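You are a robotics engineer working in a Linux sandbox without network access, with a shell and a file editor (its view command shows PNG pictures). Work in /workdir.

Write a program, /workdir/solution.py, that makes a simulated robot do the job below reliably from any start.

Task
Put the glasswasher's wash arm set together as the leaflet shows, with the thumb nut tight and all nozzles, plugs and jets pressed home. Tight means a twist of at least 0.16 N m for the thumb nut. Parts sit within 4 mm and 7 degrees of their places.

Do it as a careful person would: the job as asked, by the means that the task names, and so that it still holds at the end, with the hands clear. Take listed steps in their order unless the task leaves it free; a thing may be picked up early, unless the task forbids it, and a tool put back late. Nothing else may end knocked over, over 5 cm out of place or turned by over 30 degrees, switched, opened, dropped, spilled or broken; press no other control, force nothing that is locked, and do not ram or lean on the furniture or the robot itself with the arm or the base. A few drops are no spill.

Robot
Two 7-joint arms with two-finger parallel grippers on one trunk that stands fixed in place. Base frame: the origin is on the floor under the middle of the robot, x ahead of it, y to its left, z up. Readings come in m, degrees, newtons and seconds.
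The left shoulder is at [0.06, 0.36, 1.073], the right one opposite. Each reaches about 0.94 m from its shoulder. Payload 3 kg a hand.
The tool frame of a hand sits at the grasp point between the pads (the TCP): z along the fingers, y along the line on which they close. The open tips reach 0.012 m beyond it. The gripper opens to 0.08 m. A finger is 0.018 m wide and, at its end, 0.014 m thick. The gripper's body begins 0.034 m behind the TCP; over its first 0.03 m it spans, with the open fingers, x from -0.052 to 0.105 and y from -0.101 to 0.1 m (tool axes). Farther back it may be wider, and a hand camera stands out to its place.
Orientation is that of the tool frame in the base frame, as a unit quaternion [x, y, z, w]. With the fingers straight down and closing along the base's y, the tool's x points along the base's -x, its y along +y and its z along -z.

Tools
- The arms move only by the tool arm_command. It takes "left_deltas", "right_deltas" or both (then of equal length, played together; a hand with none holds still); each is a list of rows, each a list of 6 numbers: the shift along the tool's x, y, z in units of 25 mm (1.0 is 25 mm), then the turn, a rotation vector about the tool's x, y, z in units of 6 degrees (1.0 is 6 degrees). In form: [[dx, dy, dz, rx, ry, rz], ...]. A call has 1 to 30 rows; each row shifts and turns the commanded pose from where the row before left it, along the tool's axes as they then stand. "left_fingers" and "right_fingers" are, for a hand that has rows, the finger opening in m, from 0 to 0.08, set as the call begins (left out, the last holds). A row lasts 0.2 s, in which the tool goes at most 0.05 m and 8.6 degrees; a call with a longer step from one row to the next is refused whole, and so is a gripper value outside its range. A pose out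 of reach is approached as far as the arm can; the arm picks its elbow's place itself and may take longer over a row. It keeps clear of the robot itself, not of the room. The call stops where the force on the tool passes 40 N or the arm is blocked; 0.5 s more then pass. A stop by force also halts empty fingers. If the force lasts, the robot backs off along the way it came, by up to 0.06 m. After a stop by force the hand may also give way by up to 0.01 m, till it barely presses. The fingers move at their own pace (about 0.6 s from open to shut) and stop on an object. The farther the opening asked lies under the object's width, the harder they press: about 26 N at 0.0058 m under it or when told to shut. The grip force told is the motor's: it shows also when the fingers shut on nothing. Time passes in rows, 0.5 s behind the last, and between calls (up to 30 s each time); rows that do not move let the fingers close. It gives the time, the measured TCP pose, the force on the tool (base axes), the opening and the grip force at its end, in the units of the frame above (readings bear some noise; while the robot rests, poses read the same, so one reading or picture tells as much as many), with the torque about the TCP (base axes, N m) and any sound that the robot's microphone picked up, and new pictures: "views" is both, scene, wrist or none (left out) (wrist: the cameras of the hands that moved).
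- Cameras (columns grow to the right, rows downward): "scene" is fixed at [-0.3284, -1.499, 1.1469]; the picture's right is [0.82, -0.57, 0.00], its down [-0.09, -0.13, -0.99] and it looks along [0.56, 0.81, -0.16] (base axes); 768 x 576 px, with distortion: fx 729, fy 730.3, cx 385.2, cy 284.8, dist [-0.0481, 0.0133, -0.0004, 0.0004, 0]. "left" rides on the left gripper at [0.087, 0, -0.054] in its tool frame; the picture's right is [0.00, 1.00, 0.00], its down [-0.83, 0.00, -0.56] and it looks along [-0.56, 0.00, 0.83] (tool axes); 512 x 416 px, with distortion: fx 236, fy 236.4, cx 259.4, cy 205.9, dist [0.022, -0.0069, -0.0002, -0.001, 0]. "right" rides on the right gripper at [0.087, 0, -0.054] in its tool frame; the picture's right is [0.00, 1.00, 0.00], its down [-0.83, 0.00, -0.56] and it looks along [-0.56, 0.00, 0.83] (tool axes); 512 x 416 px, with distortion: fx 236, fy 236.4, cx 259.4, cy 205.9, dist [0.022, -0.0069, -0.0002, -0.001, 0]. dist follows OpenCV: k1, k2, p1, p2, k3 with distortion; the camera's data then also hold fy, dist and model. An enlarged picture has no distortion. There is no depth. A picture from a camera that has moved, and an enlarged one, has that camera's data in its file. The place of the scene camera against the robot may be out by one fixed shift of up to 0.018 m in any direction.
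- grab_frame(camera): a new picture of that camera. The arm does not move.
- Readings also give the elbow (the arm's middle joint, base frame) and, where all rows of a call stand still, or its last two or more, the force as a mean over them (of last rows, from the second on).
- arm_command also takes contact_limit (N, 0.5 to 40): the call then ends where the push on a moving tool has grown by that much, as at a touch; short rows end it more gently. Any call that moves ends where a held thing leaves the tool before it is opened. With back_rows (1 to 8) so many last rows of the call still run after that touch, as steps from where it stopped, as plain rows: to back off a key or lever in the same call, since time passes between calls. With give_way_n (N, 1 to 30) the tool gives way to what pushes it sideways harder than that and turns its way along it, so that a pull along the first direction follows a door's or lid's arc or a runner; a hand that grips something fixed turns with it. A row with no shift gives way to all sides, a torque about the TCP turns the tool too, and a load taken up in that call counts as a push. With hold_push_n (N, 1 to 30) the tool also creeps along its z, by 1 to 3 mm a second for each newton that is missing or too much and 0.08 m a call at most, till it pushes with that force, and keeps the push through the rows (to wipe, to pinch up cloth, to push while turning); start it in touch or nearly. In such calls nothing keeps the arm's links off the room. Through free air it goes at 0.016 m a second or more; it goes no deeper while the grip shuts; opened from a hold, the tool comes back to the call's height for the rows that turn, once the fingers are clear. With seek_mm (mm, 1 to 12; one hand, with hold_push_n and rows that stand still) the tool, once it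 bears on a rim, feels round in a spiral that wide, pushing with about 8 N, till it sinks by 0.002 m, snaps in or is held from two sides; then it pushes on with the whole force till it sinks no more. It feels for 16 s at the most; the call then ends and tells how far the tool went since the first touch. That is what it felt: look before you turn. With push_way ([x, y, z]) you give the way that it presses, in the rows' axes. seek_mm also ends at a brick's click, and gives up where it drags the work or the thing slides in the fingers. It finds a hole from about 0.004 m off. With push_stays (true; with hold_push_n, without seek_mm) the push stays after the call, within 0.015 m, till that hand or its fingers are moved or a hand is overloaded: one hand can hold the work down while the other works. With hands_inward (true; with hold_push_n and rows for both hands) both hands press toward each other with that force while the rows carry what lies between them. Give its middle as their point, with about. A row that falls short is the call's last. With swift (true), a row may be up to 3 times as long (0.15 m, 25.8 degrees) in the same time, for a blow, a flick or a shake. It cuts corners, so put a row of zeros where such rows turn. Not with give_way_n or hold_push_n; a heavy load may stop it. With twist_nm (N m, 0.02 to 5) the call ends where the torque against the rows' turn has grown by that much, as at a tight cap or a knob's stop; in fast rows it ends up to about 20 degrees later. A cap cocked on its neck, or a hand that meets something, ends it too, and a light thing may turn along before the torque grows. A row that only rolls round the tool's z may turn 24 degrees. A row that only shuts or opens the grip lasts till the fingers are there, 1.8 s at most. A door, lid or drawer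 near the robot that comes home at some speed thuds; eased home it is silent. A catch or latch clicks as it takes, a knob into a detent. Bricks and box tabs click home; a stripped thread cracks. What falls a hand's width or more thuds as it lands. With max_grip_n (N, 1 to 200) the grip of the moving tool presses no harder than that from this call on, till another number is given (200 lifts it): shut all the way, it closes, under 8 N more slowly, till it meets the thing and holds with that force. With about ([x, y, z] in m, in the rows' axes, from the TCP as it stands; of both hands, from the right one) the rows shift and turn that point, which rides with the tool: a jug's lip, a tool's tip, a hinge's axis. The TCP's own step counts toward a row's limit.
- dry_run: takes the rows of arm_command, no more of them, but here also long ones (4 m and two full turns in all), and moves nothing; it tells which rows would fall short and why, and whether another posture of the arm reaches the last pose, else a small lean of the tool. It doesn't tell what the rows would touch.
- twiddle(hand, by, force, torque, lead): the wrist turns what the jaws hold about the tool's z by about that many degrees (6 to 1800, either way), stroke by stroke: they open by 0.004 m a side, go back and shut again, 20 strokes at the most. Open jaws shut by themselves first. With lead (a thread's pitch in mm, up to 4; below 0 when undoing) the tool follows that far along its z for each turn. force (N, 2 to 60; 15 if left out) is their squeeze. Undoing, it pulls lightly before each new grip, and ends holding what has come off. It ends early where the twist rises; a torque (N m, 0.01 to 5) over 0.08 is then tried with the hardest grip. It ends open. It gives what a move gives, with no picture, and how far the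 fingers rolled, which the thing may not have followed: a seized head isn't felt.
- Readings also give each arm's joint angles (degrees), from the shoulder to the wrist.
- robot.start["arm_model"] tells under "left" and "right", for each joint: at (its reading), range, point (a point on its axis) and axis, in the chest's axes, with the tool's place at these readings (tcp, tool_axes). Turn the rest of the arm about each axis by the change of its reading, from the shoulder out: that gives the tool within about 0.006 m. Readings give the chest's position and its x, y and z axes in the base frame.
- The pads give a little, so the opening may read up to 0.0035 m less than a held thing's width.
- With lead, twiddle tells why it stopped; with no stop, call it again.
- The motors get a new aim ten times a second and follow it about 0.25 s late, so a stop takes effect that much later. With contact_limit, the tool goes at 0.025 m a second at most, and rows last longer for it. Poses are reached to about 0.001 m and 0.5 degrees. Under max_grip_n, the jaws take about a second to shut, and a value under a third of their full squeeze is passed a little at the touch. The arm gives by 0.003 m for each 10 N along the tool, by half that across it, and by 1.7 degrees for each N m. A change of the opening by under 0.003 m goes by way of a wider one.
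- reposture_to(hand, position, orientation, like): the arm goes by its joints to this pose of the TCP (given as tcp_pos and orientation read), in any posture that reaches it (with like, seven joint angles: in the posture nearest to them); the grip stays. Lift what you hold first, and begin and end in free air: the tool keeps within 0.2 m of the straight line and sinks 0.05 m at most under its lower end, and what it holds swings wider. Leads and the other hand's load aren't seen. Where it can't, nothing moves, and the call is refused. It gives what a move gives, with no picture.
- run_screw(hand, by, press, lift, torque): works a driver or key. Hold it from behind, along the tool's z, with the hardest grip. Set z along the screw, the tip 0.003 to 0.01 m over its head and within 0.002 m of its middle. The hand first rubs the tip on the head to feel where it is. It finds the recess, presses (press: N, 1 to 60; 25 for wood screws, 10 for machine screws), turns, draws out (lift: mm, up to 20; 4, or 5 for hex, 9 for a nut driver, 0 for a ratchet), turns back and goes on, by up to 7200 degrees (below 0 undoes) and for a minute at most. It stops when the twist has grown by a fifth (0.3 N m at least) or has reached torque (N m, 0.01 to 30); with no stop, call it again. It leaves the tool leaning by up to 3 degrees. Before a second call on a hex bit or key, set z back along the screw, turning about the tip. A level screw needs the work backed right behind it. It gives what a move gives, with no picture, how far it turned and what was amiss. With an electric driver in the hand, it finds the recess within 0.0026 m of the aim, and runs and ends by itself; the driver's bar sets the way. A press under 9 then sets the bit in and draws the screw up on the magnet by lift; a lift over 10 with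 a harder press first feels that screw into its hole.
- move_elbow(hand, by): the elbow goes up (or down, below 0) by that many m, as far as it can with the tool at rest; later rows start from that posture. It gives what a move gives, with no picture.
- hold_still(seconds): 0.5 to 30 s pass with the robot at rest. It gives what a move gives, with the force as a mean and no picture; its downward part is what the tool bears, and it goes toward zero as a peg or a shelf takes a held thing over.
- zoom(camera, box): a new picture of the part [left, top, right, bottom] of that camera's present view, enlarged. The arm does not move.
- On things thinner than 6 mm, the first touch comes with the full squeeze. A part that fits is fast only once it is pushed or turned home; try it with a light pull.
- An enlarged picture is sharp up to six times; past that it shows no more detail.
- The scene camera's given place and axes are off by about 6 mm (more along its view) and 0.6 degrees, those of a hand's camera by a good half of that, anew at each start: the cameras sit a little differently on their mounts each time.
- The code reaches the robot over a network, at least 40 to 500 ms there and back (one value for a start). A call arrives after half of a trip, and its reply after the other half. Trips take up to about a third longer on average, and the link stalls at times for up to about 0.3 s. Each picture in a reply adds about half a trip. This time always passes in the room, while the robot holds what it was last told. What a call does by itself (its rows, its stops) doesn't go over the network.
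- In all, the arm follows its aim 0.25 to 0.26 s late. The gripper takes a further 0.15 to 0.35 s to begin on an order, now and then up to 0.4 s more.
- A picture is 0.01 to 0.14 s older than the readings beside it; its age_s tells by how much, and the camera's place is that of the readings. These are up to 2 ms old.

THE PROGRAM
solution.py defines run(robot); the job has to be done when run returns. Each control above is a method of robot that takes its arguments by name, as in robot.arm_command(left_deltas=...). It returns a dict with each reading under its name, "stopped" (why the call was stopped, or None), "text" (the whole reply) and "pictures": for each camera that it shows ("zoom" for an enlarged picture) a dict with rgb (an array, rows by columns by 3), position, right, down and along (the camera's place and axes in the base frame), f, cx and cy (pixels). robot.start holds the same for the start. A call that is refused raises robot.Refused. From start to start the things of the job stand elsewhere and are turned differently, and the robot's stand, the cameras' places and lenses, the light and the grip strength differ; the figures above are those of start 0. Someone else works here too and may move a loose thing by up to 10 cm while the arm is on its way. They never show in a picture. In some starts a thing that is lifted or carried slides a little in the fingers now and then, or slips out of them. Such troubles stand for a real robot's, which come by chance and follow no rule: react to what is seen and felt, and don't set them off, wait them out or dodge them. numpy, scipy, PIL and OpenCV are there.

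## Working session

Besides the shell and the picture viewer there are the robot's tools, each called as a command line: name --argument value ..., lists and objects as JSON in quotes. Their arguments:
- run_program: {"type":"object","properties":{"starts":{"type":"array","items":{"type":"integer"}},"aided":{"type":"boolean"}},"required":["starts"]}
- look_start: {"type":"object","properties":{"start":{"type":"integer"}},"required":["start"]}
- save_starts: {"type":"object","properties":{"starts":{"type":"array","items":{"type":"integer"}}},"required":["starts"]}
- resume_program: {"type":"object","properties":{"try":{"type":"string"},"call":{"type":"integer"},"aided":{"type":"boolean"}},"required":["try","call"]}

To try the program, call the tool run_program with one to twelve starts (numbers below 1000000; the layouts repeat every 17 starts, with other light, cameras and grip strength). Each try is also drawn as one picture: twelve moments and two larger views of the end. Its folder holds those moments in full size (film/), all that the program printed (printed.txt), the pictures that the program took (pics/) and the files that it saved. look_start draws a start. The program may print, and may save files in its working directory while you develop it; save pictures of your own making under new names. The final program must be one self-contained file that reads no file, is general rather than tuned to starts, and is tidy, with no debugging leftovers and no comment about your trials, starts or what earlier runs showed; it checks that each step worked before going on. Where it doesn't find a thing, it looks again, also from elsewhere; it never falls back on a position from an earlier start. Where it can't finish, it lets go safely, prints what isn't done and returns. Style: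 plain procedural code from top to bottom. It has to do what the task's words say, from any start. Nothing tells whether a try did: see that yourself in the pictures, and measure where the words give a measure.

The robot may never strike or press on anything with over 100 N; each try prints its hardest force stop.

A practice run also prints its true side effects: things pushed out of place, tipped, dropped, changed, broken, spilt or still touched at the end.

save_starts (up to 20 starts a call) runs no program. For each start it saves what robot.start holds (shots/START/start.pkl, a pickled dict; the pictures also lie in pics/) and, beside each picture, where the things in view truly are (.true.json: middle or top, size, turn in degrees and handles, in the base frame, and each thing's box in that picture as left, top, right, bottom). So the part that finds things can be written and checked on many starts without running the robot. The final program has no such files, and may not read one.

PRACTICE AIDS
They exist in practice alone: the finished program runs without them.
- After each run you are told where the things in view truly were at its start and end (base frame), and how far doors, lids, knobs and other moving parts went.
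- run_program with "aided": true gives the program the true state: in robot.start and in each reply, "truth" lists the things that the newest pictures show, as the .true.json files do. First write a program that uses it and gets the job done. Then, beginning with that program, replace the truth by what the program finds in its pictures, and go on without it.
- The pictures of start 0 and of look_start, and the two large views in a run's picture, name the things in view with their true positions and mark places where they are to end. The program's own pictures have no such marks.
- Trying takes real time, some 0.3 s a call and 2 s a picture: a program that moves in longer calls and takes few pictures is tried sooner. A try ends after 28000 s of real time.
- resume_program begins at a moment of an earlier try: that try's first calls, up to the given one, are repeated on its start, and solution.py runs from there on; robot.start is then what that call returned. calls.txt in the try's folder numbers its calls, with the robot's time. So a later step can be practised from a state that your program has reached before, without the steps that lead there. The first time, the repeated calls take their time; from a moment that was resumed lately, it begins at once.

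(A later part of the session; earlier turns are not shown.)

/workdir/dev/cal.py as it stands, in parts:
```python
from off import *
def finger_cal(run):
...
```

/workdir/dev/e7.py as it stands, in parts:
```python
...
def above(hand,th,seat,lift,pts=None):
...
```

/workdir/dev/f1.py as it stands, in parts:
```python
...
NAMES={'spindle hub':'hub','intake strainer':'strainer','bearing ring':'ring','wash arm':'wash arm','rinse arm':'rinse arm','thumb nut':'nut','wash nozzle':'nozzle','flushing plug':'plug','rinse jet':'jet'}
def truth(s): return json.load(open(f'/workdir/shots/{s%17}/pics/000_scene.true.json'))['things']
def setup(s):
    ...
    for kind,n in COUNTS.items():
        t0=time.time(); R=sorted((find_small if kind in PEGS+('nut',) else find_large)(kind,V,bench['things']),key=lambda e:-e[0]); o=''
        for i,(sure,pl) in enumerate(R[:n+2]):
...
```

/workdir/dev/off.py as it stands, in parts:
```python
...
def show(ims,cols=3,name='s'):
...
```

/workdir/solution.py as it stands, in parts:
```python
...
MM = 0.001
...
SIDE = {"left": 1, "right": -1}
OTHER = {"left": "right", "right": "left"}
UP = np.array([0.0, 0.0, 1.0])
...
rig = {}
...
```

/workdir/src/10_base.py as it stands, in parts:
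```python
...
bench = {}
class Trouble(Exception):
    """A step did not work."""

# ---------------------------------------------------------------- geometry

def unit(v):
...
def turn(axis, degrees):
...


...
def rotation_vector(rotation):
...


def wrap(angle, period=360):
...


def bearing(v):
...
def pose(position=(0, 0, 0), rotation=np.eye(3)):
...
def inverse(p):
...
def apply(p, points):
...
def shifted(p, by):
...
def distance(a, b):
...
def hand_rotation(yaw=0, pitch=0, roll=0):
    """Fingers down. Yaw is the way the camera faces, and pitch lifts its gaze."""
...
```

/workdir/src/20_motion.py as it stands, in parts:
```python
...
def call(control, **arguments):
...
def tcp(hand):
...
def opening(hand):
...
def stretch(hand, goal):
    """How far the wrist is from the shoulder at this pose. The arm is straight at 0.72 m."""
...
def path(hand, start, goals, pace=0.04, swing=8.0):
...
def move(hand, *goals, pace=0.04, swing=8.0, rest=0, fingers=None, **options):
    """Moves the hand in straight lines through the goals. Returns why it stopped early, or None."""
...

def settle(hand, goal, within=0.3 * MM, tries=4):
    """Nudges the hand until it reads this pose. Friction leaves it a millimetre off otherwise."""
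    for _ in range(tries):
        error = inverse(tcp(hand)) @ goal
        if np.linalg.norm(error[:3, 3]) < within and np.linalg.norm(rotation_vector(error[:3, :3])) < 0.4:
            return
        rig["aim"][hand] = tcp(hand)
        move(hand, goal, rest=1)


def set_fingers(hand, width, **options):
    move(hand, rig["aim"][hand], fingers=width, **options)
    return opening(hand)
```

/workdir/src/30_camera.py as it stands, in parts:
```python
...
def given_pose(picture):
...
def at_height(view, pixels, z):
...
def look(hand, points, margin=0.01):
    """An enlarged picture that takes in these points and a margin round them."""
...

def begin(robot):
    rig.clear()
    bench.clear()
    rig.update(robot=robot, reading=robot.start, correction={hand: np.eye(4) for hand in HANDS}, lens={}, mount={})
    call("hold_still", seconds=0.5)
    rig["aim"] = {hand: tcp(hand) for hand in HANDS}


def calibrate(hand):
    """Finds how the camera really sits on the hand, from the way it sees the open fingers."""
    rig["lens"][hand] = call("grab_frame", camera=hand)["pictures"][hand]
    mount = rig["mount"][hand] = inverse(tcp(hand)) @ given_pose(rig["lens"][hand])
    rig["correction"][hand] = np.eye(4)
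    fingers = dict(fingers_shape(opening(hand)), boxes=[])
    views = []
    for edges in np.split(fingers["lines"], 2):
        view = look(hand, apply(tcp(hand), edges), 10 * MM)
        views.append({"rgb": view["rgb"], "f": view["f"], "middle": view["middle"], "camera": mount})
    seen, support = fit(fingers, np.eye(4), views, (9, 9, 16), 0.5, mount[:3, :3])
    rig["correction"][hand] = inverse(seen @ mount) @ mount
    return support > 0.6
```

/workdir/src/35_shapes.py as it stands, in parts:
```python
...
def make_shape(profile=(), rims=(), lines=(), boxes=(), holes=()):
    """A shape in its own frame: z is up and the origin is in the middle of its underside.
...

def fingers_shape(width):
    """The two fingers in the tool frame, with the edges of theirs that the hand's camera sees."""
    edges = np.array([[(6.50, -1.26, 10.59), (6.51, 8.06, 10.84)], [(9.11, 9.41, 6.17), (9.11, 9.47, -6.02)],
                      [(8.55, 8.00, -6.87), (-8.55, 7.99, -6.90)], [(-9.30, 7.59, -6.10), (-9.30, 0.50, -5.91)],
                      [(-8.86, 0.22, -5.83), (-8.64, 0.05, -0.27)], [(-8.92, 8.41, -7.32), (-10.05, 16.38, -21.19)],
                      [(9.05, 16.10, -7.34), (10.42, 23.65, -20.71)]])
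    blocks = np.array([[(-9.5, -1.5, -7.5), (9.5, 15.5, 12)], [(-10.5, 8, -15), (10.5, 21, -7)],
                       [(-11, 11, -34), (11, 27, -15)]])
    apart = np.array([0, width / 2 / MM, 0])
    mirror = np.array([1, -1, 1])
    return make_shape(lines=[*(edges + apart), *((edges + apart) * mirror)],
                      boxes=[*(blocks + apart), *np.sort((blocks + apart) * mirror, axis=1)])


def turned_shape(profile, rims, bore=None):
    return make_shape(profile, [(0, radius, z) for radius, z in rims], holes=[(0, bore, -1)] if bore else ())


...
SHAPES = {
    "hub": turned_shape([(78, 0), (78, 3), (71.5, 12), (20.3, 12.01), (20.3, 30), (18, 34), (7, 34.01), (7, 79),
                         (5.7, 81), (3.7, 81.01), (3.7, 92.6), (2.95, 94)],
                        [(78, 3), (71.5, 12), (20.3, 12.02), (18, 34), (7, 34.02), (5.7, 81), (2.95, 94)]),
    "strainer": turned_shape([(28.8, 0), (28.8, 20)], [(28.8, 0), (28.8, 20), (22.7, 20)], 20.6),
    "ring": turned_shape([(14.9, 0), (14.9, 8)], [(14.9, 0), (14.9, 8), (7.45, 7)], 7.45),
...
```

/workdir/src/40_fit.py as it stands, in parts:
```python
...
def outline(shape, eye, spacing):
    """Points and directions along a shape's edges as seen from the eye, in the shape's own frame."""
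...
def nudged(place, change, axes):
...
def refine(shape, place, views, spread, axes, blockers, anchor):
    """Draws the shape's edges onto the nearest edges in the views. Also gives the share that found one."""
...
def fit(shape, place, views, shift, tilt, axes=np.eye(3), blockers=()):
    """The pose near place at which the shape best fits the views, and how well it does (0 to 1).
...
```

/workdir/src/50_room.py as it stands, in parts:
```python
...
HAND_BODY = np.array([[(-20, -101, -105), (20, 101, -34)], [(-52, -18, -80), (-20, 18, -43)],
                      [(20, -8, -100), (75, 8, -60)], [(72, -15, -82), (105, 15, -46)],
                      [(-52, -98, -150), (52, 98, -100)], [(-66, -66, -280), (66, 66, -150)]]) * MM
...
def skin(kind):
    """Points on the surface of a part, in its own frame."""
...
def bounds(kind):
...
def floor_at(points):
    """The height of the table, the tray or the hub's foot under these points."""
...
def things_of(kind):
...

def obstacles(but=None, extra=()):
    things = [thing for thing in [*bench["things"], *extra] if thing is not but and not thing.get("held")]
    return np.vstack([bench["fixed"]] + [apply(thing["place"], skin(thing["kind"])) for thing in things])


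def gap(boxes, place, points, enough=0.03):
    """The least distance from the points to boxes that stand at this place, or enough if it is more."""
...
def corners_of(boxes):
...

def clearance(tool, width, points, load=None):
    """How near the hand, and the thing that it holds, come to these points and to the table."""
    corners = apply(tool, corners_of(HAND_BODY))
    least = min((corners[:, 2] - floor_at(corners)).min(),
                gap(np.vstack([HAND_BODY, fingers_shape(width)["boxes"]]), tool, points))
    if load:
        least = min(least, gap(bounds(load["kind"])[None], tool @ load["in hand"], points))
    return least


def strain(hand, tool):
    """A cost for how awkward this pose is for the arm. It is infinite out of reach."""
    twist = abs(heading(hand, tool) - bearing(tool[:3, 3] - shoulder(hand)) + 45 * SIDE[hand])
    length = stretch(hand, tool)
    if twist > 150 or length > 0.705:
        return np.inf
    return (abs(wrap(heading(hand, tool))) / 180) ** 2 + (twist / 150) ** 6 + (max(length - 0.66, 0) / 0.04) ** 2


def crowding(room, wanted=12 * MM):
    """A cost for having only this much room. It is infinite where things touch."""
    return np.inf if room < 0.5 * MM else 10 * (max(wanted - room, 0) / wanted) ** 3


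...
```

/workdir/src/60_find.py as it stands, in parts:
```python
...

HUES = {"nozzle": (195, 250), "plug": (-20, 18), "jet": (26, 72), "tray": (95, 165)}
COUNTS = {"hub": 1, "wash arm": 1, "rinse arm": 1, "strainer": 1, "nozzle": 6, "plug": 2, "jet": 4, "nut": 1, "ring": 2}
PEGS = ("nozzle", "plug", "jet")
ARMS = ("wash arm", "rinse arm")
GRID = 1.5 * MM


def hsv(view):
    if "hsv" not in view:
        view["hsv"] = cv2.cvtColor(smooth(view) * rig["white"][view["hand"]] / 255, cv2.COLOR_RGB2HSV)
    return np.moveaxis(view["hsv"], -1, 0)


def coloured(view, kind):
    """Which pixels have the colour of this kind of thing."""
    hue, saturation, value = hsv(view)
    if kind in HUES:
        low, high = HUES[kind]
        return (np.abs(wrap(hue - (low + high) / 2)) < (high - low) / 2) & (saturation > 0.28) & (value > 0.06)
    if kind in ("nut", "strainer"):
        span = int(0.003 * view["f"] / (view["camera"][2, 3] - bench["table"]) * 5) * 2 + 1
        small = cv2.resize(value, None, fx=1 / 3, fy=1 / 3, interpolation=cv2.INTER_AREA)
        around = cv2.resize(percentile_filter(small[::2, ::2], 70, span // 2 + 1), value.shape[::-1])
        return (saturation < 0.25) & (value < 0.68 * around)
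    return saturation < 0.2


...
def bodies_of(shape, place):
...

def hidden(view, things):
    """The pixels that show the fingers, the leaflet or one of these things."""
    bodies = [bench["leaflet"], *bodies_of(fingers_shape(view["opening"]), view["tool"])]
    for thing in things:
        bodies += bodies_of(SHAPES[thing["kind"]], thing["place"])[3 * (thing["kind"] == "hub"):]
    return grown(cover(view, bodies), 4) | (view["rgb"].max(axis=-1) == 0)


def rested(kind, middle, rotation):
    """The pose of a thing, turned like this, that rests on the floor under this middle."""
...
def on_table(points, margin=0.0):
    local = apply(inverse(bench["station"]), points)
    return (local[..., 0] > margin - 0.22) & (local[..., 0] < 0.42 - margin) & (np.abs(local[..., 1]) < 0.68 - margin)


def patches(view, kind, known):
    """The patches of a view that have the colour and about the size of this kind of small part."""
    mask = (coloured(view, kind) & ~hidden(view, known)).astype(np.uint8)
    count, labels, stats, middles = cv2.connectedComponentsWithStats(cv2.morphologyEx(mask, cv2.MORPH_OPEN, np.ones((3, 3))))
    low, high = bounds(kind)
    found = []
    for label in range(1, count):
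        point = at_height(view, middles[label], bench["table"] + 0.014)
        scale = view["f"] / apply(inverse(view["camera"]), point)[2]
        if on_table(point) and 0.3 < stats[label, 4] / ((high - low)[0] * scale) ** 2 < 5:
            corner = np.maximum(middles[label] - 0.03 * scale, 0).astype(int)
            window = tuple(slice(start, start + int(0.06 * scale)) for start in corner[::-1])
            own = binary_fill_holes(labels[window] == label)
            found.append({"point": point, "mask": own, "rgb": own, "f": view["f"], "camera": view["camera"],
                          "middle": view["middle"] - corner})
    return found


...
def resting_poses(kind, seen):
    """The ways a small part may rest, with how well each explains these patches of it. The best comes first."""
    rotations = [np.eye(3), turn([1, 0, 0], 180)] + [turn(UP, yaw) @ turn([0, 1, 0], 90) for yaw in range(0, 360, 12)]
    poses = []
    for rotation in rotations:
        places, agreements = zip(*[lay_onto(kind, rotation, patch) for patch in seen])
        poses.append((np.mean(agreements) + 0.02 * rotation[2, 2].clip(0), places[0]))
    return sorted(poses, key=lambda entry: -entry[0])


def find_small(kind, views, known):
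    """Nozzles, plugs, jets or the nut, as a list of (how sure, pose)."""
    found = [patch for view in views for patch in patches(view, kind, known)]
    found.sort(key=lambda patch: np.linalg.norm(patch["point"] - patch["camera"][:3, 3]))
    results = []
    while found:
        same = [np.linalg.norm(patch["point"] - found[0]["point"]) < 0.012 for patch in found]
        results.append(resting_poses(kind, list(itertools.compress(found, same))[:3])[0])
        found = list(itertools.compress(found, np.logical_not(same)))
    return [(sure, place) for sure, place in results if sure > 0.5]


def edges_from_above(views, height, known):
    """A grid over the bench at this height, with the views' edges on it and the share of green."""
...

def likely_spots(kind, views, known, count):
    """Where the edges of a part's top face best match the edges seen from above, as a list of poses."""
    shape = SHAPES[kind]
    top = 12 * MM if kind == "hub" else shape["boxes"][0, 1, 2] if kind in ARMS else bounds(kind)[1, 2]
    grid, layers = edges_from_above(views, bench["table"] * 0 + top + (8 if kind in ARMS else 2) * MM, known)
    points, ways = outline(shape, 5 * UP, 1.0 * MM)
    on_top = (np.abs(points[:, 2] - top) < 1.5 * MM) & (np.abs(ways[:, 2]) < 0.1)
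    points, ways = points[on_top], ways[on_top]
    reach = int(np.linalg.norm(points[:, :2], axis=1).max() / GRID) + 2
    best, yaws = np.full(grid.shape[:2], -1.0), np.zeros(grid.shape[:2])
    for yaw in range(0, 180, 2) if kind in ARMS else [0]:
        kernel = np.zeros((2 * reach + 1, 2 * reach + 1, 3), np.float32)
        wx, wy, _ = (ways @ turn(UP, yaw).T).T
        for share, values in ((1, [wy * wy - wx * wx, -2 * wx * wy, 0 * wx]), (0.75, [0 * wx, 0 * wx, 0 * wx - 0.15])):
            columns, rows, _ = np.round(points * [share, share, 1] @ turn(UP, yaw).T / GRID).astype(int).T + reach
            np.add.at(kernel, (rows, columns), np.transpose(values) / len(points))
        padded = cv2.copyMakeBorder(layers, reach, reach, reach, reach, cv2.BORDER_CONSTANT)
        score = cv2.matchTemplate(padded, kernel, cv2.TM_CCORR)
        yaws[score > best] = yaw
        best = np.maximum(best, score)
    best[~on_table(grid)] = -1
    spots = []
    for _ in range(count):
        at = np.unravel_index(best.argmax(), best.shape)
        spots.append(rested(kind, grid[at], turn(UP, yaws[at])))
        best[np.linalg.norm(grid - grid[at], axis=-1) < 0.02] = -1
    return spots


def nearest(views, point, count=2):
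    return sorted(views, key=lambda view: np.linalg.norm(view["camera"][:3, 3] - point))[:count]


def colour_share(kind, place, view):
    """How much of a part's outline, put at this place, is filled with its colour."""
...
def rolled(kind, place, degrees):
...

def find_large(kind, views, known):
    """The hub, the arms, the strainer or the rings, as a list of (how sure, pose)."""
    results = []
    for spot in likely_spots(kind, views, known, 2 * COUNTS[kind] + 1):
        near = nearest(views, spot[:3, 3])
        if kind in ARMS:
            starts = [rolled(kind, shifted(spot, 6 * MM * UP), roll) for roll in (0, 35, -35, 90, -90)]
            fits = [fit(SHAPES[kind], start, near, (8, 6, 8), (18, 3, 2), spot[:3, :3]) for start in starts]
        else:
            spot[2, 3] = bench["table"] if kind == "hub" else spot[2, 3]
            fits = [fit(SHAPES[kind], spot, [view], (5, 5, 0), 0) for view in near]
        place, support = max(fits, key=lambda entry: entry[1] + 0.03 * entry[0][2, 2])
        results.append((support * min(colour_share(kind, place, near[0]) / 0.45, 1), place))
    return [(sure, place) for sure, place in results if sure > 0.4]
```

View /workdir/pics/s.png

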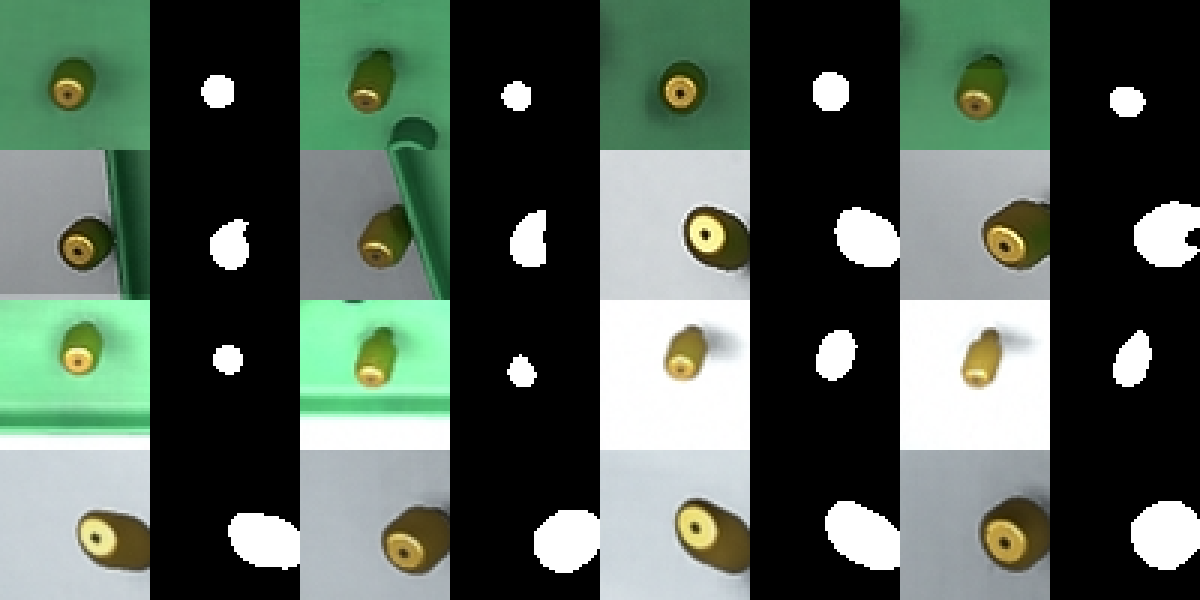

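```bash
cd /workdir && python3 - <<'E'
p='src/60_find.py'; s=open(p).read()
s=s.replace('"jet": (26, 72), "tray": (95, 165)}','"jet": (26, 116), "tray": (116, 170)}')
s=s.replace('''        poses.append((np.mean(agreements) + 0.02 * rotation[2, 2].clip(0), places[0]))''','''        poses.append((np.mean(agreements) + 0.04 * rotation[2, 2].clip(0), places[0]))''')
s=s.replace('''            starts = [rolled(kind, shifted(spot, 6 * MM * UP), roll) for roll in (0, 35, -35, 90, -90)]
            fits = [fit(SHAPES[kind], start, near, (8, 6, 8), (18, 3, 2), spot[:3, :3]) for start in starts]
''','''            fits = []
            for roll in (0, 35, -35, 90, -90):
                start = rolled(kind, shifted(spot, 6 * MM * UP), roll)
                fits.append(fit(SHAPES[kind], start, near, (8, 6, 8), (18, 3, 2), spot[:3, :3]))
                if fits[-1][1] > 0.87:
                    break
''')
s=s.replace('''/ 0.45, 1), place))
''','''/ 0.45, 1), place))
        if sum(sure > 0.8 for sure, _ in results) == COUNTS[kind]:
            break
''')
s=s.replace("bench[\"table\"] * 0 + top","top")
s=s.replace('''    top = 12 * MM if kind == "hub" else shape["boxes"][0, 1, 2] if kind in ARMS else bounds(kind)[1, 2]
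''','''    top = {"hub": 12, "wash arm": 16, "rinse arm": 14, "strainer": 20, "nut": 25.8, "ring": 8}[kind] * MM
''')
open(p,'w').write(s)
E
cd dev && sed -i "s/PEGS+('nut',)/PEGS/" f1.py && (timeout 550 python3 f1.py 0 1 2 3 4 > /tmp/a.txt & timeout 550 python3 f1.py 5 7 8 13 > /tmp/b.txt; wait; cat /tmp/a.txt /tmp/b.txt)
```

```text
== start 0
hub        2.3s  0.77/1
wash arm  17.5s  0.93/1
rinse arm 13.8s  0.97/1 |0.74/656[73:?]
strainer   1.1s  0.81/3
nozzle     1.5s  0.94/2 0.94/1 0.92/1 0.89/1 0.87/1 0.83/1
plug       0.7s  0.97/1 0.95/1
jet        1.0s  0.99/101 0.96/1 0.87/228 0.85/82
nut        1.1s  0.81/2
ring       1.1s  0.93/1 0.91/1
== start 1
hub        1.3s  0.82/1
wash arm  16.7s  0.91/2[6:0]
rinse arm 13.7s  0.92/2[6:0]
strainer   1.4s  0.92/1
nozzle     1.8s  0.86/2 0.83/2 0.82/2 0.80/2 0.77/2 0.77/3
plug       1.0s  0.90/3[0:180] 0.84/3
jet        1.4s  0.94/566 0.88/1 0.87/79 0.82/649
nut        2.0s  0.79/1
ring       1.4s  0.95/1 0.95/1
== start 2
hub        1.7s  0.85/1
wash arm  19.3s  0.95/2
rinse arm 13.5s  0.96/1[3:7]
strainer   1.4s  0.89/2
nozzle     2.2s  0.92/3 0.89/1 0.88/1 0.86/1 0.84/1 0.83/1
plug       0.9s  0.90/1 0.87/1[0:8]
jet        1.7s  0.97/1 0.96/84 0.84/288 0.81/76
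nut        1.9s  0.80/2 |0.42/533
ring       1.4s  0.93/1 0.85/1
== start 3
hub        2.4s  0.76/2
wash arm  19.0s  0.88/1[2:0]
rinse arm 13.6s  0.87/1[43:40]
strainer   1.5s  0.77/2
nozzle     1.6s  0.93/2 0.89/2 0.87/1 0.86/2 0.85/1 0.81/2
plug       0.7s  0.88/1 0.87/1
jet        1.6s  0.91/335[90:?] 0.85/2 0.82/453[90:?] 0.80/481
nut        1.8s  0.70/1
ring       1.5s  1.00/1 0.92/1
== start 4
hub        2.3s  0.76/1
wash arm  15.1s  0.90/1
rinse arm 11.6s  0.96/1[29:32]
strainer   1.0s  0.88/0
nozzle     1.3s  0.94/4 0.92/2 0.91/2 0.90/1 0.90/2 0.84/2
plug       0.6s  0.94/2 0.85/2
jet        0.9s  0.97/510 0.88/1 0.82/292 0.80/180[90:?]
nut        1.1s  0.87/0
ring       1.0s  0.92/1 0.89/2
== start 5
hub        2.0s  0.77/0
wash arm  17.3s  0.87/1[8:8]
rinse arm 13.5s  0.86/1[2:1]
strainer   1.1s  0.81/1
nozzle     1.4s  0.90/2 0.89/1 0.87/1 0.86/1 0.85/2 0.84/2[90:90]
plug       0.6s  0.98/1 0.85/1
jet        1.3s  0.84/336 0.83/270 0.82/334 0.58/2[0:180]
nut        1.2s  0.81/2
ring       1.1s  1.00/0 1.00/0
== start 7
hub        1.7s  0.78/1
wash arm  16.5s  0.93/2[4:6]
rinse arm 13.7s  0.97/1[5:3]
strainer   1.4s  0.82/2
nozzle     2.0s  0.90/1 0.90/1 0.88/1 0.88/1 0.85/2 0.76/1[0:180]
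plug       0.9s  0.90/1 0.89/1
jet        1.6s  0.89/163 0.89/393 0.87/1 0.87/91
nut        2.0s  0.75/1
ring       1.5s  0.95/1 0.95/1
== start 8
hub        2.5s  0.80/2
wash arm  19.5s  0.90/1[13:13]
rinse arm 13.6s  0.96/1[7:3]
strainer   1.9s  0.80/1
nozzle     2.1s  0.89/3 0.89/1 0.88/1[90:90] 0.87/1 0.87/1 0.83/2
plug       0.9s  0.90/1 0.82/2
jet        1.9s  0.96/215 0.84/296 0.82/2[90:90] 0.81/4[90:90] |0.80/265
nut        2.0s  0.78/1
ring       1.5s  0.95/2 0.92/1
== start 13
hub        1.8s  0.81/1
wash arm  18.5s  0.91/1[12:13]
rinse arm 14.7s  0.76/879[73:?] |0.73/882[73:?] 0.62/936[78:?]
strainer   1.2s  0.86/1
nozzle     2.2s  0.93/1[90:90] 0.93/1 0.93/1 0.93/1 0.92/2 0.84/1
plug       0.9s  0.97/2 0.92/2
jet        1.3s  0.98/1 0.96/39 0.87/116 0.87/215
nut        1.4s  0.82/1
ring       1.5s  0.92/1 0.89/2
```

```bash
cd /workdir && python3 - <<'E'
p='src/60_find.py'; s=open(p).read()
s=s.replace("GRID = 1.5 * MM","GRID = 2 * MM")
s=s.replace("< 0.68 - margin)","< 0.62 - margin)")
a=s.index('def likely_spots'); b=s.index('def nearest')
s=s[:a]+'''def likely_spots(kind, roll, views, known, count):
    """Where the edges of a part's upper face best match the edges seen from above, as a list of poses."""
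    points, ways = (vectors @ turn([1, 0, 0], roll).T for vectors in outline(SHAPES[kind], 5 * UP, 1 * MM))
    points -= [0, points[:, 1].mean(), points[:, 2].min()]
    top = {"hub": 12 * MM, "wash arm": 16 * MM, "nut": 25.8 * MM}.get(kind, points[:, 2].max())
    grid, layers = edges_from_above(views, top + (6 if kind in ARMS else 2) * MM, known)
    on_top = (np.abs(points[:, 2] - top) < 1.5 * MM) & (np.abs(ways[:, 2]) < 0.1)
    points, ways = points[on_top], ways[on_top]
    reach = int(np.linalg.norm(points[:, :2], axis=1).max() / GRID) + 2
    layers = cv2.copyMakeBorder(layers, reach, reach, reach, reach, cv2.BORDER_CONSTANT)
    best, yaws = np.full(grid.shape[:2], -1.0), np.zeros(grid.shape[:2])
    for yaw in range(0, 180, 2) if kind in ARMS else [0]:
        kernel = np.zeros((2 * reach + 1, 2 * reach + 1, 3), np.float32)
        wx, wy, _ = (ways @ turn(UP, yaw).T).T
        for share, values in ((1, [wy * wy - wx * wx, -2 * wx * wy, 0 * wx]), (0.75, [0 * wx, 0 * wx, 0 * wx - 0.15])):
            columns, rows, _ = np.round(points * share @ turn(UP, yaw).T / GRID).astype(int).T + reach
            np.add.at(kernel, (rows, columns), np.transpose(values) / len(points))
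        score = cv2.matchTemplate(layers, kernel, cv2.TM_CCORR)
        yaws[score > best] = yaw
        best = np.maximum(best, score)
    best[~on_table(grid)] = -1
    spots = []
    for _ in range(count):
        at = np.unravel_index(best.argmax(), best.shape)
        spots.append(rested(kind, grid[at], turn(UP, yaws[at]) @ turn([1, 0, 0], roll)))
        best[np.linalg.norm(grid - grid[at], axis=-1) < 0.02 + reach * GRID / 3] = -1
    return spots


'''+s[b:]
a=s.index('def find_large')
s=s[:a]+'''def edge_support(shape, place, views):
    """The share of a shape's edges, put at this place, that the views show."""
    return refine(shape, place, views, np.full(6, 1e-6), np.eye(3), (), place)[1]


def fit_arm(kind, spot, rolls, views):
    """How sure it is that an arm lies near this spot, rolled by about one of these angles, and its pose."""
    axes = turn(UP, bearing(spot[:3, 0]))
    best = (None, -1)
    for roll in rolls:
        start = rolled(kind, shifted(spot, 4 * MM * UP), roll)
        best = max(best, fit(SHAPES[kind], start, views, (8, 6, 8), (18, 3, 2), axes), key=lambda entry: entry[1])
        if best[1] > 0.87:
            break
    lines = SHAPES[kind]["lines"]
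    ends = dict(SHAPES[kind], rims=[], lines=lines[np.abs(lines[:, :, 0].mean(axis=1)) > 0.1])
    return best[1] * min(edge_support(ends, best[0], views) / 0.5, 1), best[0]


def find_large(kind, views, known):
    """The hub, the arms, the strainer, the rings or the nut, as a list of (how sure, pose)."""
    results = []
    for roll in (0, 90) if kind == "rinse arm" else (0,):
        for spot in likely_spots(kind, roll, views, known, 2 * COUNTS[kind] + 1):
            near = nearest(views, spot[:3, 3])
            if kind in ARMS:
                sure, place = fit_arm(kind, spot, (0,) if roll else (0, 35, -35), near)
            else:
                spot[2, 3] = bench["table"] if kind == "hub" else spot[2, 3]
                sure, place = max((fit(SHAPES[kind], spot, [view], (5, 5, 0), 0)[::-1] for view in near), key=first)
            results.append((sure * min(colour_share(kind, place, near[0]) / 0.45, 1), place))
            if sum(sure > 0.78 for sure, _ in results) == COUNTS[kind]:
                return results
    return results
'''
s=s.replace('''    mask = (coloured(view, kind) & ~hidden(view, known)).astype(np.uint8)
    count, labels, stats, middles = cv2.connectedComponentsWithStats(cv2.morphologyEx(mask, cv2.MORPH_OPEN, np.ones((3, 3))))
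''','''    mask = cv2.medianBlur(np.uint8(coloured(view, kind) & ~hidden(view, known)), 3)
    count, labels, stats, middles = cv2.connectedComponentsWithStats(cv2.morphologyEx(mask, cv2.MORPH_CLOSE, np.ones((3, 3))))
''')
s=s.replace("< 0.012 for patch in found]","< 0.015 for patch in found]")
s=s.replace("    return [(sure, place) for sure, place in results if sure > 0.5]\n","    return results\n")
s=s.replace("key=lambda entry: -entry[0])","key=first, reverse=True)")
open(p,'w').write(s)
p='src/10_base.py'; s=open(p).read()
s=s.replace('''# ---------------------------------------------------------------- geometry
''','''def first(entry):
    return entry[0]


# ---------------------------------------------------------------- geometry
''')
open(p,'w').write(s)
E
cd dev && export OMP_NUM_THREADS=1 && (timeout 550 python3 f1.py 0 1 2 3 4 > /tmp/a.txt & timeout 550 python3 f1.py 5 7 8 13 > /tmp/b.txt; wait; cat /tmp/a.txt /tmp/b.txt | grep -v 'hub\|strainer\|plug')
```

```text
== start 0
== start 5Traceback (most recent call last):
  File "/workdir/dev/f1.py", line 20, in <module>
    t0=time.time(); R=sorted((find_small if kind in PEGS else find_large)(kind,V,bench['things']),key=lambda e:-e[0]); o=''
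                             ~~~~~~~~~~~~~~~~~~~~~~~~~~~~~~~~~~~~~~~~~~~~^^^^^^^^^^^^^^^^^^^^^^^^
  File "/workdir/src/60_find.py", line 211, in find_large
    for spot in likely_spots(kind, roll, views, known, 2 * COUNTS[kind] + 1):
                ~~~~~~~~~~~~^^^^^^^^^^^^^^^^^^^^^^^^^^^^^^^^^^^^^^^^^^^^^^^^
  File "/workdir/src/60_find.py", line 152, in likely_spots
    reach = int(np.linalg.norm(points[:, :2], axis=1).max() / GRID) + 2
                ~~~~~~~~~~~~~~~~~~~~~~~~~~~~~~~~~~~~~~~~~^^
    return umr_maximum(a, axis, None, out, keepdims, initial, where)
ValueError: zero-size array to reduction operation maximum which has no identity
Traceback (most recent call last):
  File "/workdir/dev/f1.py", line 20, in <module>
    t0=time.time(); R=sorted((find_small if kind in PEGS else find_large)(kind,V,bench['things']),key=lambda e:-e[0]); o=''
                             ~~~~~~~~~~~~~~~~~~~~~~~~~~~~~~~~~~~~~~~~~~~~^^^^^^^^^^^^^^^^^^^^^^^^
  File "/workdir/src/60_find.py", line 211, in find_large
    for spot in likely_spots(kind, roll, views, known, 2 * COUNTS[kind] + 1):
                ~~~~~~~~~~~~^^^^^^^^^^^^^^^^^^^^^^^^^^^^^^^^^^^^^^^^^^^^^^^^
  File "/workdir/src/60_find.py", line 152, in likely_spots
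    reach = int(np.linalg.norm(points[:, :2], axis=1).max() / GRID) + 2
                ~~~~~~~~~~~~~~~~~~~~~~~~~~~~~~~~~~~~~~~~~^^
ValueError: zero-size array to reduction operation maximum which has no identity
```

```bash
cd /workdir && python3 - <<'E'
p='src/60_find.py'; s=open(p).read()
s=s.replace('''    points -= [0, points[:, 1].mean(), points[:, 2].min()]
''','''    points -= [0, points[:, 1].mean(), min(points[:, 2].min(), 0)]
''')
open(p,'w').write(s)
E
cd dev && export OMP_NUM_THREADS=1 && (timeout 550 python3 f1.py 0 1 2 3 4 > /tmp/a.txt & timeout 550 python3 f1.py 5 7 8 13 > /tmp/b.txt; wait; cat /tmp/a.txt /tmp/b.txt | grep -v 'hub\|strainer\|plug\|nozzle')
```

```text
== start 0
wash arm   6.2s  0.93/1
rinse arm  7.2s  0.98/1
jet        0.9s  0.98/101 0.96/1 0.87/228 0.85/82
nut        0.9s  0.78/2
ring       1.0s  0.93/0 0.91/1
== start 1
wash arm   6.2s  0.91/2[6:0]
rinse arm  6.7s  0.91/2[6:0]
jet        1.1s  0.94/567 0.88/1 0.87/79 0.81/649
nut        0.8s  0.82/1
ring       0.8s  0.95/0 0.95/1
== start 2
wash arm   6.1s  0.95/2
rinse arm  7.7s  0.90/1[2:7]
jet        1.9s  0.97/1 0.96/84 0.84/288 0.81/76
nut        1.8s  0.78/2 |0.13/149 0.01/256
ring       1.1s  0.93/1 0.85/1
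== start 3
wash arm   8.0s  0.88/1[2:0]
rinse arm  8.3s  0.87/1[43:40]
jet        1.5s  0.91/335[90:?] 0.85/2 0.82/453[90:?] 0.81/481
nut        1.5s  0.70/1 |0.08/184 0.03/420
ring       1.0s  1.00/1 0.92/1
== start 4
wash arm   6.9s  0.90/1
rinse arm  7.2s  0.96/1[29:32]
jet        1.1s  0.97/510 0.88/1 0.83/292 0.79/180[90:?]
nut        0.9s  0.87/0
ring       1.1s  0.92/1 0.89/2
== start 5
wash arm   6.8s  0.87/0[9:8]
rinse arm  7.5s  0.86/0[2:1]
jet        1.4s  0.84/336 0.83/270 0.82/334 0.58/2[0:180]
nut        1.1s  0.81/2
ring       1.1s  1.00/0 1.00/0
== start 7
wash arm   6.5s  0.93/2[4:6]
rinse arm  6.6s  0.97/1[5:3]
jet        1.2s  0.89/163 0.88/393 0.88/91 0.87/1
nut        1.2s  0.76/1 |0.13/225 0.07/75
ring       0.8s  0.95/1 0.95/1
== start 8
wash arm   6.5s  0.90/1[13:13]
rinse arm  7.8s  0.97/1[7:3]
jet        1.6s  0.96/215 0.84/296 0.82/2[90:90] 0.80/265
nut        1.6s  0.77/1 |0.12/208 0.01/254
ring       1.1s  0.95/2 0.92/1
== start 13
wash arm   7.6s  0.91/1[12:13]
rinse arm 17.1s  0.75/6[99:90] |0.70/5[24:90] 0.63/62[99:?]
jet        1.3s  0.99/1 0.97/39 0.86/215 0.86/116
nut        1.0s  0.82/1
ring       1.0s  0.92/1 0.89/2
```

```bash
cd /workdir/dev && cat > t.py <<'E'
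from f1 import *
for s in range(17):
    T=truth(s); H=np.array(T[0]['centre'])
    d=sorted((round(np.linalg.norm((np.array(t['centre'])-H)[:2])*1000),NAMES[t['name']]) for t in T[1:] if 'arm' not in t['name'])
    print(s,H[:2],'R',round(np.hypot(H[0]-.06,H[1]+.36),2),'L',round(np.hypot(H[0]-.06,H[1]-.36),2),[x for x in d if x[0]<200])
E
python3 t.py
```

```text
0 [ 0.661 -0.055] R 0.67 L 0.73 [(154, 'nozzle'), (154, 'plug')]
1 [0.571 0.126] R 0.71 L 0.56 [(144, 'nozzle'), (158, 'nut'), (166, 'ring')]
2 [0.548 0.037] R 0.63 L 0.59 [(154, 'nozzle'), (181, 'nut')]
3 [0.593 0.063] R 0.68 L 0.61 [(140, 'ring')]
4 [ 0.608 -0.043] R 0.63 L 0.68 [(147, 'strainer'), (151, 'ring'), (188, 'nut')]
5 [ 0.555 -0.066] R 0.58 L 0.65 [(138, 'nozzle'), (144, 'nozzle'), (164, 'nut'), (175, 'strainer'), (184, 'jet')]
6 [0.564 0.064] R 0.66 L 0.58 [(154, 'jet'), (170, 'ring'), (171, 'nozzle'), (174, 'nut')]
7 [0.458 0.098] R 0.61 L 0.48 [(147, 'ring'), (152, 'jet'), (152, 'ring'), (169, 'nozzle')]
8 [0.641 0.053] R 0.71 L 0.66 [(146, 'ring'), (154, 'nozzle'), (157, 'strainer'), (173, 'jet'), (185, 'nozzle'), (194, 'nut')]
9 [0.66 0.05] R 0.73 L 0.68 [(113, 'plug'), (123, 'ring'), (132, 'strainer'), (143, 'nozzle'), (159, 'nut'), (188, 'ring'), (197, 'nozzle')]
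10 [0.453 0.019] R 0.55 L 0.52 [(138, 'jet'), (149, 'nut'), (181, 'plug'), (193, 'plug')]
11 [0.459 0.065] R 0.58 L 0.5 [(133, 'ring'), (139, 'nozzle'), (141, 'nozzle'), (177, 'jet'), (189, 'nut')]
12 [ 0.499 -0.065] R 0.53 L 0.61 [(147, 'ring'), (153, 'plug'), (159, 'nozzle'), (162, 'plug'), (182, 'nut'), (184, 'jet')]
13 [0.606 0.101] R 0.71 L 0.6 [(143, 'nozzle'), (153, 'strainer'), (155, 'ring'), (166, 'nozzle'), (192, 'ring')]
14 [0.547 0.024] R 0.62 L 0.59 [(132, 'nozzle'), (133, 'nozzle'), (139, 'ring'), (156, 'jet'), (170, 'nut'), (178, 'jet')]
15 [ 0.414 -0.035] R 0.48 L 0.53 [(153, 'ring'), (161, 'nozzle'), (164, 'nozzle'), (181, 'plug')]
16 [ 0.643 -0.001] R 0.68 L 0.69 [(122, 'plug'), (124, 'nozzle'), (129, 'ring'), (144, 'nozzle'), (157, 'nozzle'), (177, 'plug'), (181, 'ring')]
```

```bash
cd /workdir && python3 - <<'E'
p='src/60_find.py'; s=open(p).read()
a=s.index('        span = int(0.003'); b=s.index('    return saturation < 0.2')
s=s[:a]+'''        span = int(0.09 * view["f"] / (view["camera"][2, 3] - bench["table"]))
        return (saturation < 0.25) & (value < 0.75 * cv2.blur(value, (span, span)))
'''+s[b:]
s=s.replace('''COUNTS = {"hub": 1, "wash arm": 1, "rinse arm": 1, "strainer": 1, "nozzle": 6, "plug": 2, "jet": 4, "nut": 1, "ring": 2}
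PEGS = ("nozzle", "plug", "jet")
ARMS = ("wash arm", "rinse arm")
''','')
s=s.replace('''    for thing in things:
        bodies += bodies_of(SHAPES[thing["kind"]], thing["place"])[3 * (thing["kind"] == "hub"):]
''','''    for thing in things:
        bodies += bodies_of(SHAPES[thing["kind"]], place_in(view, thing))[3 * (thing["kind"] == "hub"):]
''').replace('''def hidden(view, things):
    """The pixels that show the fingers, the leaflet or one of these things."""
''','''def place_in(view, thing):
    """Where a thing was when the view was taken. One in the other hand counts as out of sight."""
    if thing.get("held") == view["hand"]:
        return view["tool"] @ thing["in hand"]
    return pose([0, 0, -1]) if thing.get("held") else thing["place"]


def hidden(view, things):
    """The pixels that show the fingers, the leaflet or one of these things, but for the hub's foot."""
''')
open(p,'w').write(s)
p='src/35_shapes.py'; s=open(p).read()
s=s.rstrip()+'''
COUNTS = {"hub": 1, "wash arm": 1, "rinse arm": 1, "strainer": 1, "nozzle": 6, "plug": 2, "jet": 4, "nut": 1, "ring": 2}
PEGS = ("nozzle", "plug", "jet")
ARMS = ("wash arm", "rinse arm")

# The leaflet: what goes on the spindle, with the height of its seat, and then which holes of which arm the pegs take.
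STACK = (("strainer", 12), ("ring", 34), ("wash arm", 42), ("rinse arm", 58), ("ring", 72), ("nut", 81))
HOLES = {"nozzle": ("wash arm", (40, 69, 98)), "plug": ("wash arm", (130,)), "jet": ("rinse arm", (58, 108))}
SPINDLE_TOP = 94 * MM


'''
open(p,'w').write(s)

p='src/50_room.py'; s=open(p).read()
a=s.index('def obstacles'); b=s.index('def gap')
s=s[:a]+'''def loose(kind):
    return [thing for thing in things_of(kind) if not thing.get("on") and not thing.get("held")]


def mounted(kind):
    return [thing for thing in things_of(kind) if thing.get("on")]


def load_of(hand):
    return next((thing for thing in bench["things"] if thing.get("held") == hand), None)


def obstacles(but=None):
    """Points on everything that stands on the table."""
    things = [thing for thing in bench["things"] if thing is not but and not thing.get("held")]
    return np.vstack([bench["fixed"]] + [apply(thing["place"], skin(thing["kind"])) for thing in things])


'''+s[b:]
a=s.index('def clearance'); b=s.index('def strain')
s=s[:a]+'''def floor_gap(tool, boxes):
    corners = apply(tool, corners_of(boxes))
    return (corners[:, 2] - floor_at(corners)).min()


def clearances(tool, width, points, load=None):
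    """How near the hand's body comes to these points or the table, and how near the fingers and their load come."""
    body = min(floor_gap(tool, HAND_BODY), gap(HAND_BODY, tool, points))
    fingers = gap(finger_blocks(width) * MM, tool, points)
    if load:
        fingers = min(fingers, gap(bounds(load["kind"])[None], tool @ load["in hand"], points))
    return body, fingers


'''+s[b:]
a=s.index('def crowding'); 
s=s[:a]+'''def crowding(room, wanted):
    """A cost for having only this much room. It is infinite where things touch."""
    return np.inf if room < 0.5 * MM else 8 * (max(wanted - room, 0) / wanted) ** 3


def effort(hand, tool, width, points, bound=np.inf, load=None):
    """A cost for coming down to this pose from above. The reckoning ends once it passes the bound."""
    cost = strain(hand, tool)
    for lift, share in ((0, 1), (0.025, 0.2), (0.06, 0.2)):
        if cost >= bound:
            return np.inf
        body, fingers = clearances(shifted(tool, lift * UP), width, points, load)
        cost += share * (crowding(body, 12 * MM) + crowding(fingers, 5 * MM))
    return cost


def easiest(hand, tools, width, points, bound=np.inf):
    """The tool pose of the least effort among these, as (effort, pose)."""
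    best = (np.inf, None)
    for tool in sorted(tools, key=lambda tool: strain(hand, tool)):
        best = min(best, (effort(hand, tool, width, points, min(best[0], bound)), tool), key=first)
    return best


def route(hand, goal):
    """The shortest way to the goal that keeps clear of everything, as a list of poses."""
    start, width, points, load = rig["aim"][hand], opening(hand), obstacles(), load_of(hand)
    wanted = min(0.022, *(min(clearances(end, width, points, load)) - 1 * MM for end in (start, goal)))
    front = bench["station"][0, 3] + 0.03
    ways = []
    for rise, fall, round_front in itertools.product(np.arange(0, 0.25, 0.03), np.arange(0, 0.25, 0.03), (0, 1)):
        way = [shifted(start, rise * UP), shifted(goal, fall * UP), goal]
        if round_front:
            way[1:1] = [shifted(p, [min(front - p[0, 3], 0), 0, 0]) for p in way[:2]]
        ways.append((sum(map(distance, [start] + way, way)) + 0.5 * (rise + fall), way))
    best, most = None, -np.inf
    for _, way in sorted(ways, key=first):
        spare = 0
        for step in path(hand, start, way, 0.025, 10)[1:]:
            near_end = min(distance(step, start), distance(step, goal)) < 0.05
            spare = min(spare, min(clearances(step, width, points, load)) - (wanted if near_end else 0.022),
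                        0.715 - stretch(hand, step))
            if spare <= most:
                break
        if spare > most:
            best, most = way, spare
        if most >= 0:
            break
    return [b for a, b in zip([start] + best, best) if not np.allclose(a, b)] or [goal]


def go(hand, goal):
    """Takes the hand through free air to the goal."""
    stopped = move(hand, *route(hand, goal), rest=1)
    if stopped:
        raise Trouble(f"the {hand} hand was stopped on its way ({stopped})")


def park(hand):
    aside = pose([0.33, 0.47 * SIDE[hand], bench["table"] + 0.33], hand_rotation())
    if distance(rig["aim"][hand], aside) > 0.02:
        go(hand, aside)


def travel(hand, goal):
    park(OTHER[hand])
    go(hand, goal)


'''
open(p,'w').write(s)

p='src/35_shapes.py'; s=open(p).read()
a=s.index('def fingers_shape'); b=s.index('def turned_shape')
s=s[:a]+'''def on_both_fingers(points, width):
    one = np.array(points) + [0, width / 2 / MM, 0]
    return np.concatenate([one, one * [1, -1, 1]])


def finger_blocks(width):
    """Boxes round the two fingers (tool frame) when they are this far apart."""
    blocks = [[(-9.5, -1, -7.5), (9.5, 15, 12)], [(-10.5, 8, -15), (10.5, 21, -7)], [(-11, 11, -34), (11, 27, -15)]]
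    return np.sort(on_both_fingers(blocks, width), axis=1)


def fingers_shape(width):
    """The two fingers, with the edges of theirs that the hand's camera sees."""
    edges = [[(6.50, -1.26, 10.59), (6.51, 8.06, 10.84)], [(9.11, 9.41, 6.17), (9.11, 9.47, -6.02)],
             [(8.55, 8.00, -6.87), (-8.55, 7.99, -6.90)], [(-9.30, 7.59, -6.10), (-9.30, 0.50, -5.91)],
             [(-8.86, 0.22, -5.83), (-8.64, 0.05, -0.27)], [(-8.92, 8.41, -7.32), (-10.05, 16.38, -21.19)],
             [(9.05, 16.10, -7.34), (10.42, 23.65, -20.71)]]
    return make_shape(lines=on_both_fingers(edges, width), boxes=finger_blocks(width))


'''+s[b:]
open(p,'w').write(s)

p='src/20_motion.py'; s=open(p).read()
a=s.index('def settle'); b=s.index('def set_fingers')
s=s[:a]+'''def ease_down(hand, goal, lifts=(12, 8, 4, 0)):
    """Comes down on the goal in steps (mm above it). Each makes up for half the error that friction left in the last."""
    for lift in lifts:
        stopped = move(hand, shifted(goal, lift * MM * UP), rest=1)
        if stopped:
            raise Trouble(f"the {hand} hand was stopped on its way down ({stopped})")
        aim, here = rig["aim"][hand], tcp(hand)
        error = np.concatenate([(here - aim)[:3, 3] * [1, 1, 0], rotation_vector(here[:3, :3] @ aim[:3, :3].T)])
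        rig["aim"][hand] = nudged(aim, error / 2, np.eye(3))


def push_down(hand, newtons):
    """Presses straight down for a moment. Tells whether something snapped in."""
    way = [float(v) for v in -tcp(hand)[2, :3]]
    move(hand, rig["aim"][hand], rest=8, hold_push_n=newtons, push_way=way)
    return "snap" in str(rig["reading"].get("heard"))


'''+s[b:]
open(p,'w').write(s)

p='src/30_camera.py'; s=open(p).read()
a=s.index('def begin'); 
s=s[:a]+'''def calibrate(hand):
    """Finds the camera's colour cast, and how it really sits on the hand from the way it sees the open fingers."""
    lens = rig["lens"][hand] = call("grab_frame", camera=hand)["pictures"][hand]
    mount = rig["mount"][hand] = inverse(tcp(hand)) @ given_pose(lens)
    rig["correction"][hand] = np.eye(4)
    colours = np.float32(lens["rgb"]).reshape(-1, 3)
    greys = colours[(colours.max(axis=1) < 250) & (colours.min(axis=1) > np.maximum(0.7 * colours.max(axis=1), 40))]
    rig["white"][hand] = np.median(greys.mean(axis=1, keepdims=True) / greys, axis=0)
    fingers = dict(fingers_shape(opening(hand)), boxes=[])
    views = []
    for edges in np.split(fingers["lines"], 2):
        view = look(hand, apply(tcp(hand), edges), 10 * MM)
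        views.append({"rgb": view["rgb"], "f": view["f"], "middle": view["middle"], "camera": mount})
    seen, support = fit(fingers, np.eye(4), views, (9, 9, 16), 0.5, mount[:3, :3])
    rig["correction"][hand] = inverse(seen @ mount) @ mount
    return support > 0.6


'''
open(p,'w').write(s)
E
cat > dev/t.py <<'E'
from f1 import *
for s in(0,1,2,3,4,5,7,8,13):
    V=setup(s); o=[]
    for v in V[:2]:
        n,lab,st,_=cv2.connectedComponentsWithStats(cv2.morphologyEx(cv2.morphologyEx(coloured(v,'tray').astype('u1'),cv2.MORPH_OPEN,np.ones((3,3))),cv2.MORPH_CLOSE,np.ones((25,25)))); i=1+st[1:,4].argmax()
        P=at_height(v,np.argwhere(lab==i)[:,::-1],.751); c,sz,a=cv2.minAreaRect((P[:,:2]*1000).astype('f4')); o+=[np.array(c).round(1),np.array(sorted(sz)).round(1),round(wrap(a,90),2)]
    print(s,*o,rig['white'])
E
cd dev; python3 t.py | cut -c1-220
```

```text
0 [658.1 254.6] [271.6 336.1] -0.26 [ 655.4 -355.9] [272.  330.8] 0.05 {'left': array([1.071, 0.994, 0.943], dtype=float32), 'right': array([1.031, 0.992, 0.978], dtype=float32)}
1 [555.1 406.6] [271.2 331.5] 0.01 [ 556.6 -206.3] [270.9 330.9] -0.18 {'left': array([1.055, 0.99 , 0.961], dtype=float32), 'right': array([1.027, 0.995, 0.982], dtype=float32)}
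2 [657.1 305.2] [271.5 331.5] 0.06 [ 655.2 -305.7] [270.7 330.6] -0.16 {'left': array([1.065, 0.982, 0.959], dtype=float32), 'right': array([1.132, 0.978, 0.915], dtype=float32)}
3 [604.6 353.1] [272.5 330.5] -0.08 [ 605.9 -256.4] [270.9 330.7] -0.02 {'left': array([1.033, 0.991, 0.978], dtype=float32), 'right': array([1.005, 1.002, 0.992], dtype=float32)}
4 [555.  205.2] [270.2 330.6] -0.06 [ 557.1 -405.5] [271.6 331.7] -0.11 {'left': array([1.038, 0.975, 0.991], dtype=float32), 'right': array([1.01 , 0.979, 1.013], dtype=float32)}
5 [555.9 253.6] [277.4 331.2] 0.01 [ 555.3 -353.1] [270.2 330.5] 0.22 {'left': array([1.087, 0.974, 0.95 ], dtype=float32), 'right': array([1.023, 0.989, 0.988], dtype=float32)}
7 [454.3 402.6] [278.5 331.5] 0.3 [ 456.3 -205.8] [271.3 331.2] -0.02 {'left': array([1.021, 0.991, 0.988], dtype=float32), 'right': array([1.023, 0.995, 0.98 ], dtype=float32)}
8 [655.7 353.9] [275.  330.9] -0.05 [ 656.1 -256.2] [271.  331.1] -0.17 {'left': array([1.056, 0.984, 0.965], dtype=float32), 'right': array([1.024, 0.988, 0.989], dtype=float32)}
13 [556.3 355.3] [272.6 331.4] -0.12 [ 553.8 -255.8] [271.  331.1] -0.03 {'left': array([1.059, 0.98 , 0.966], dtype=float32), 'right': array([1.12 , 0.982, 0.919], dtype=float32)}
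```

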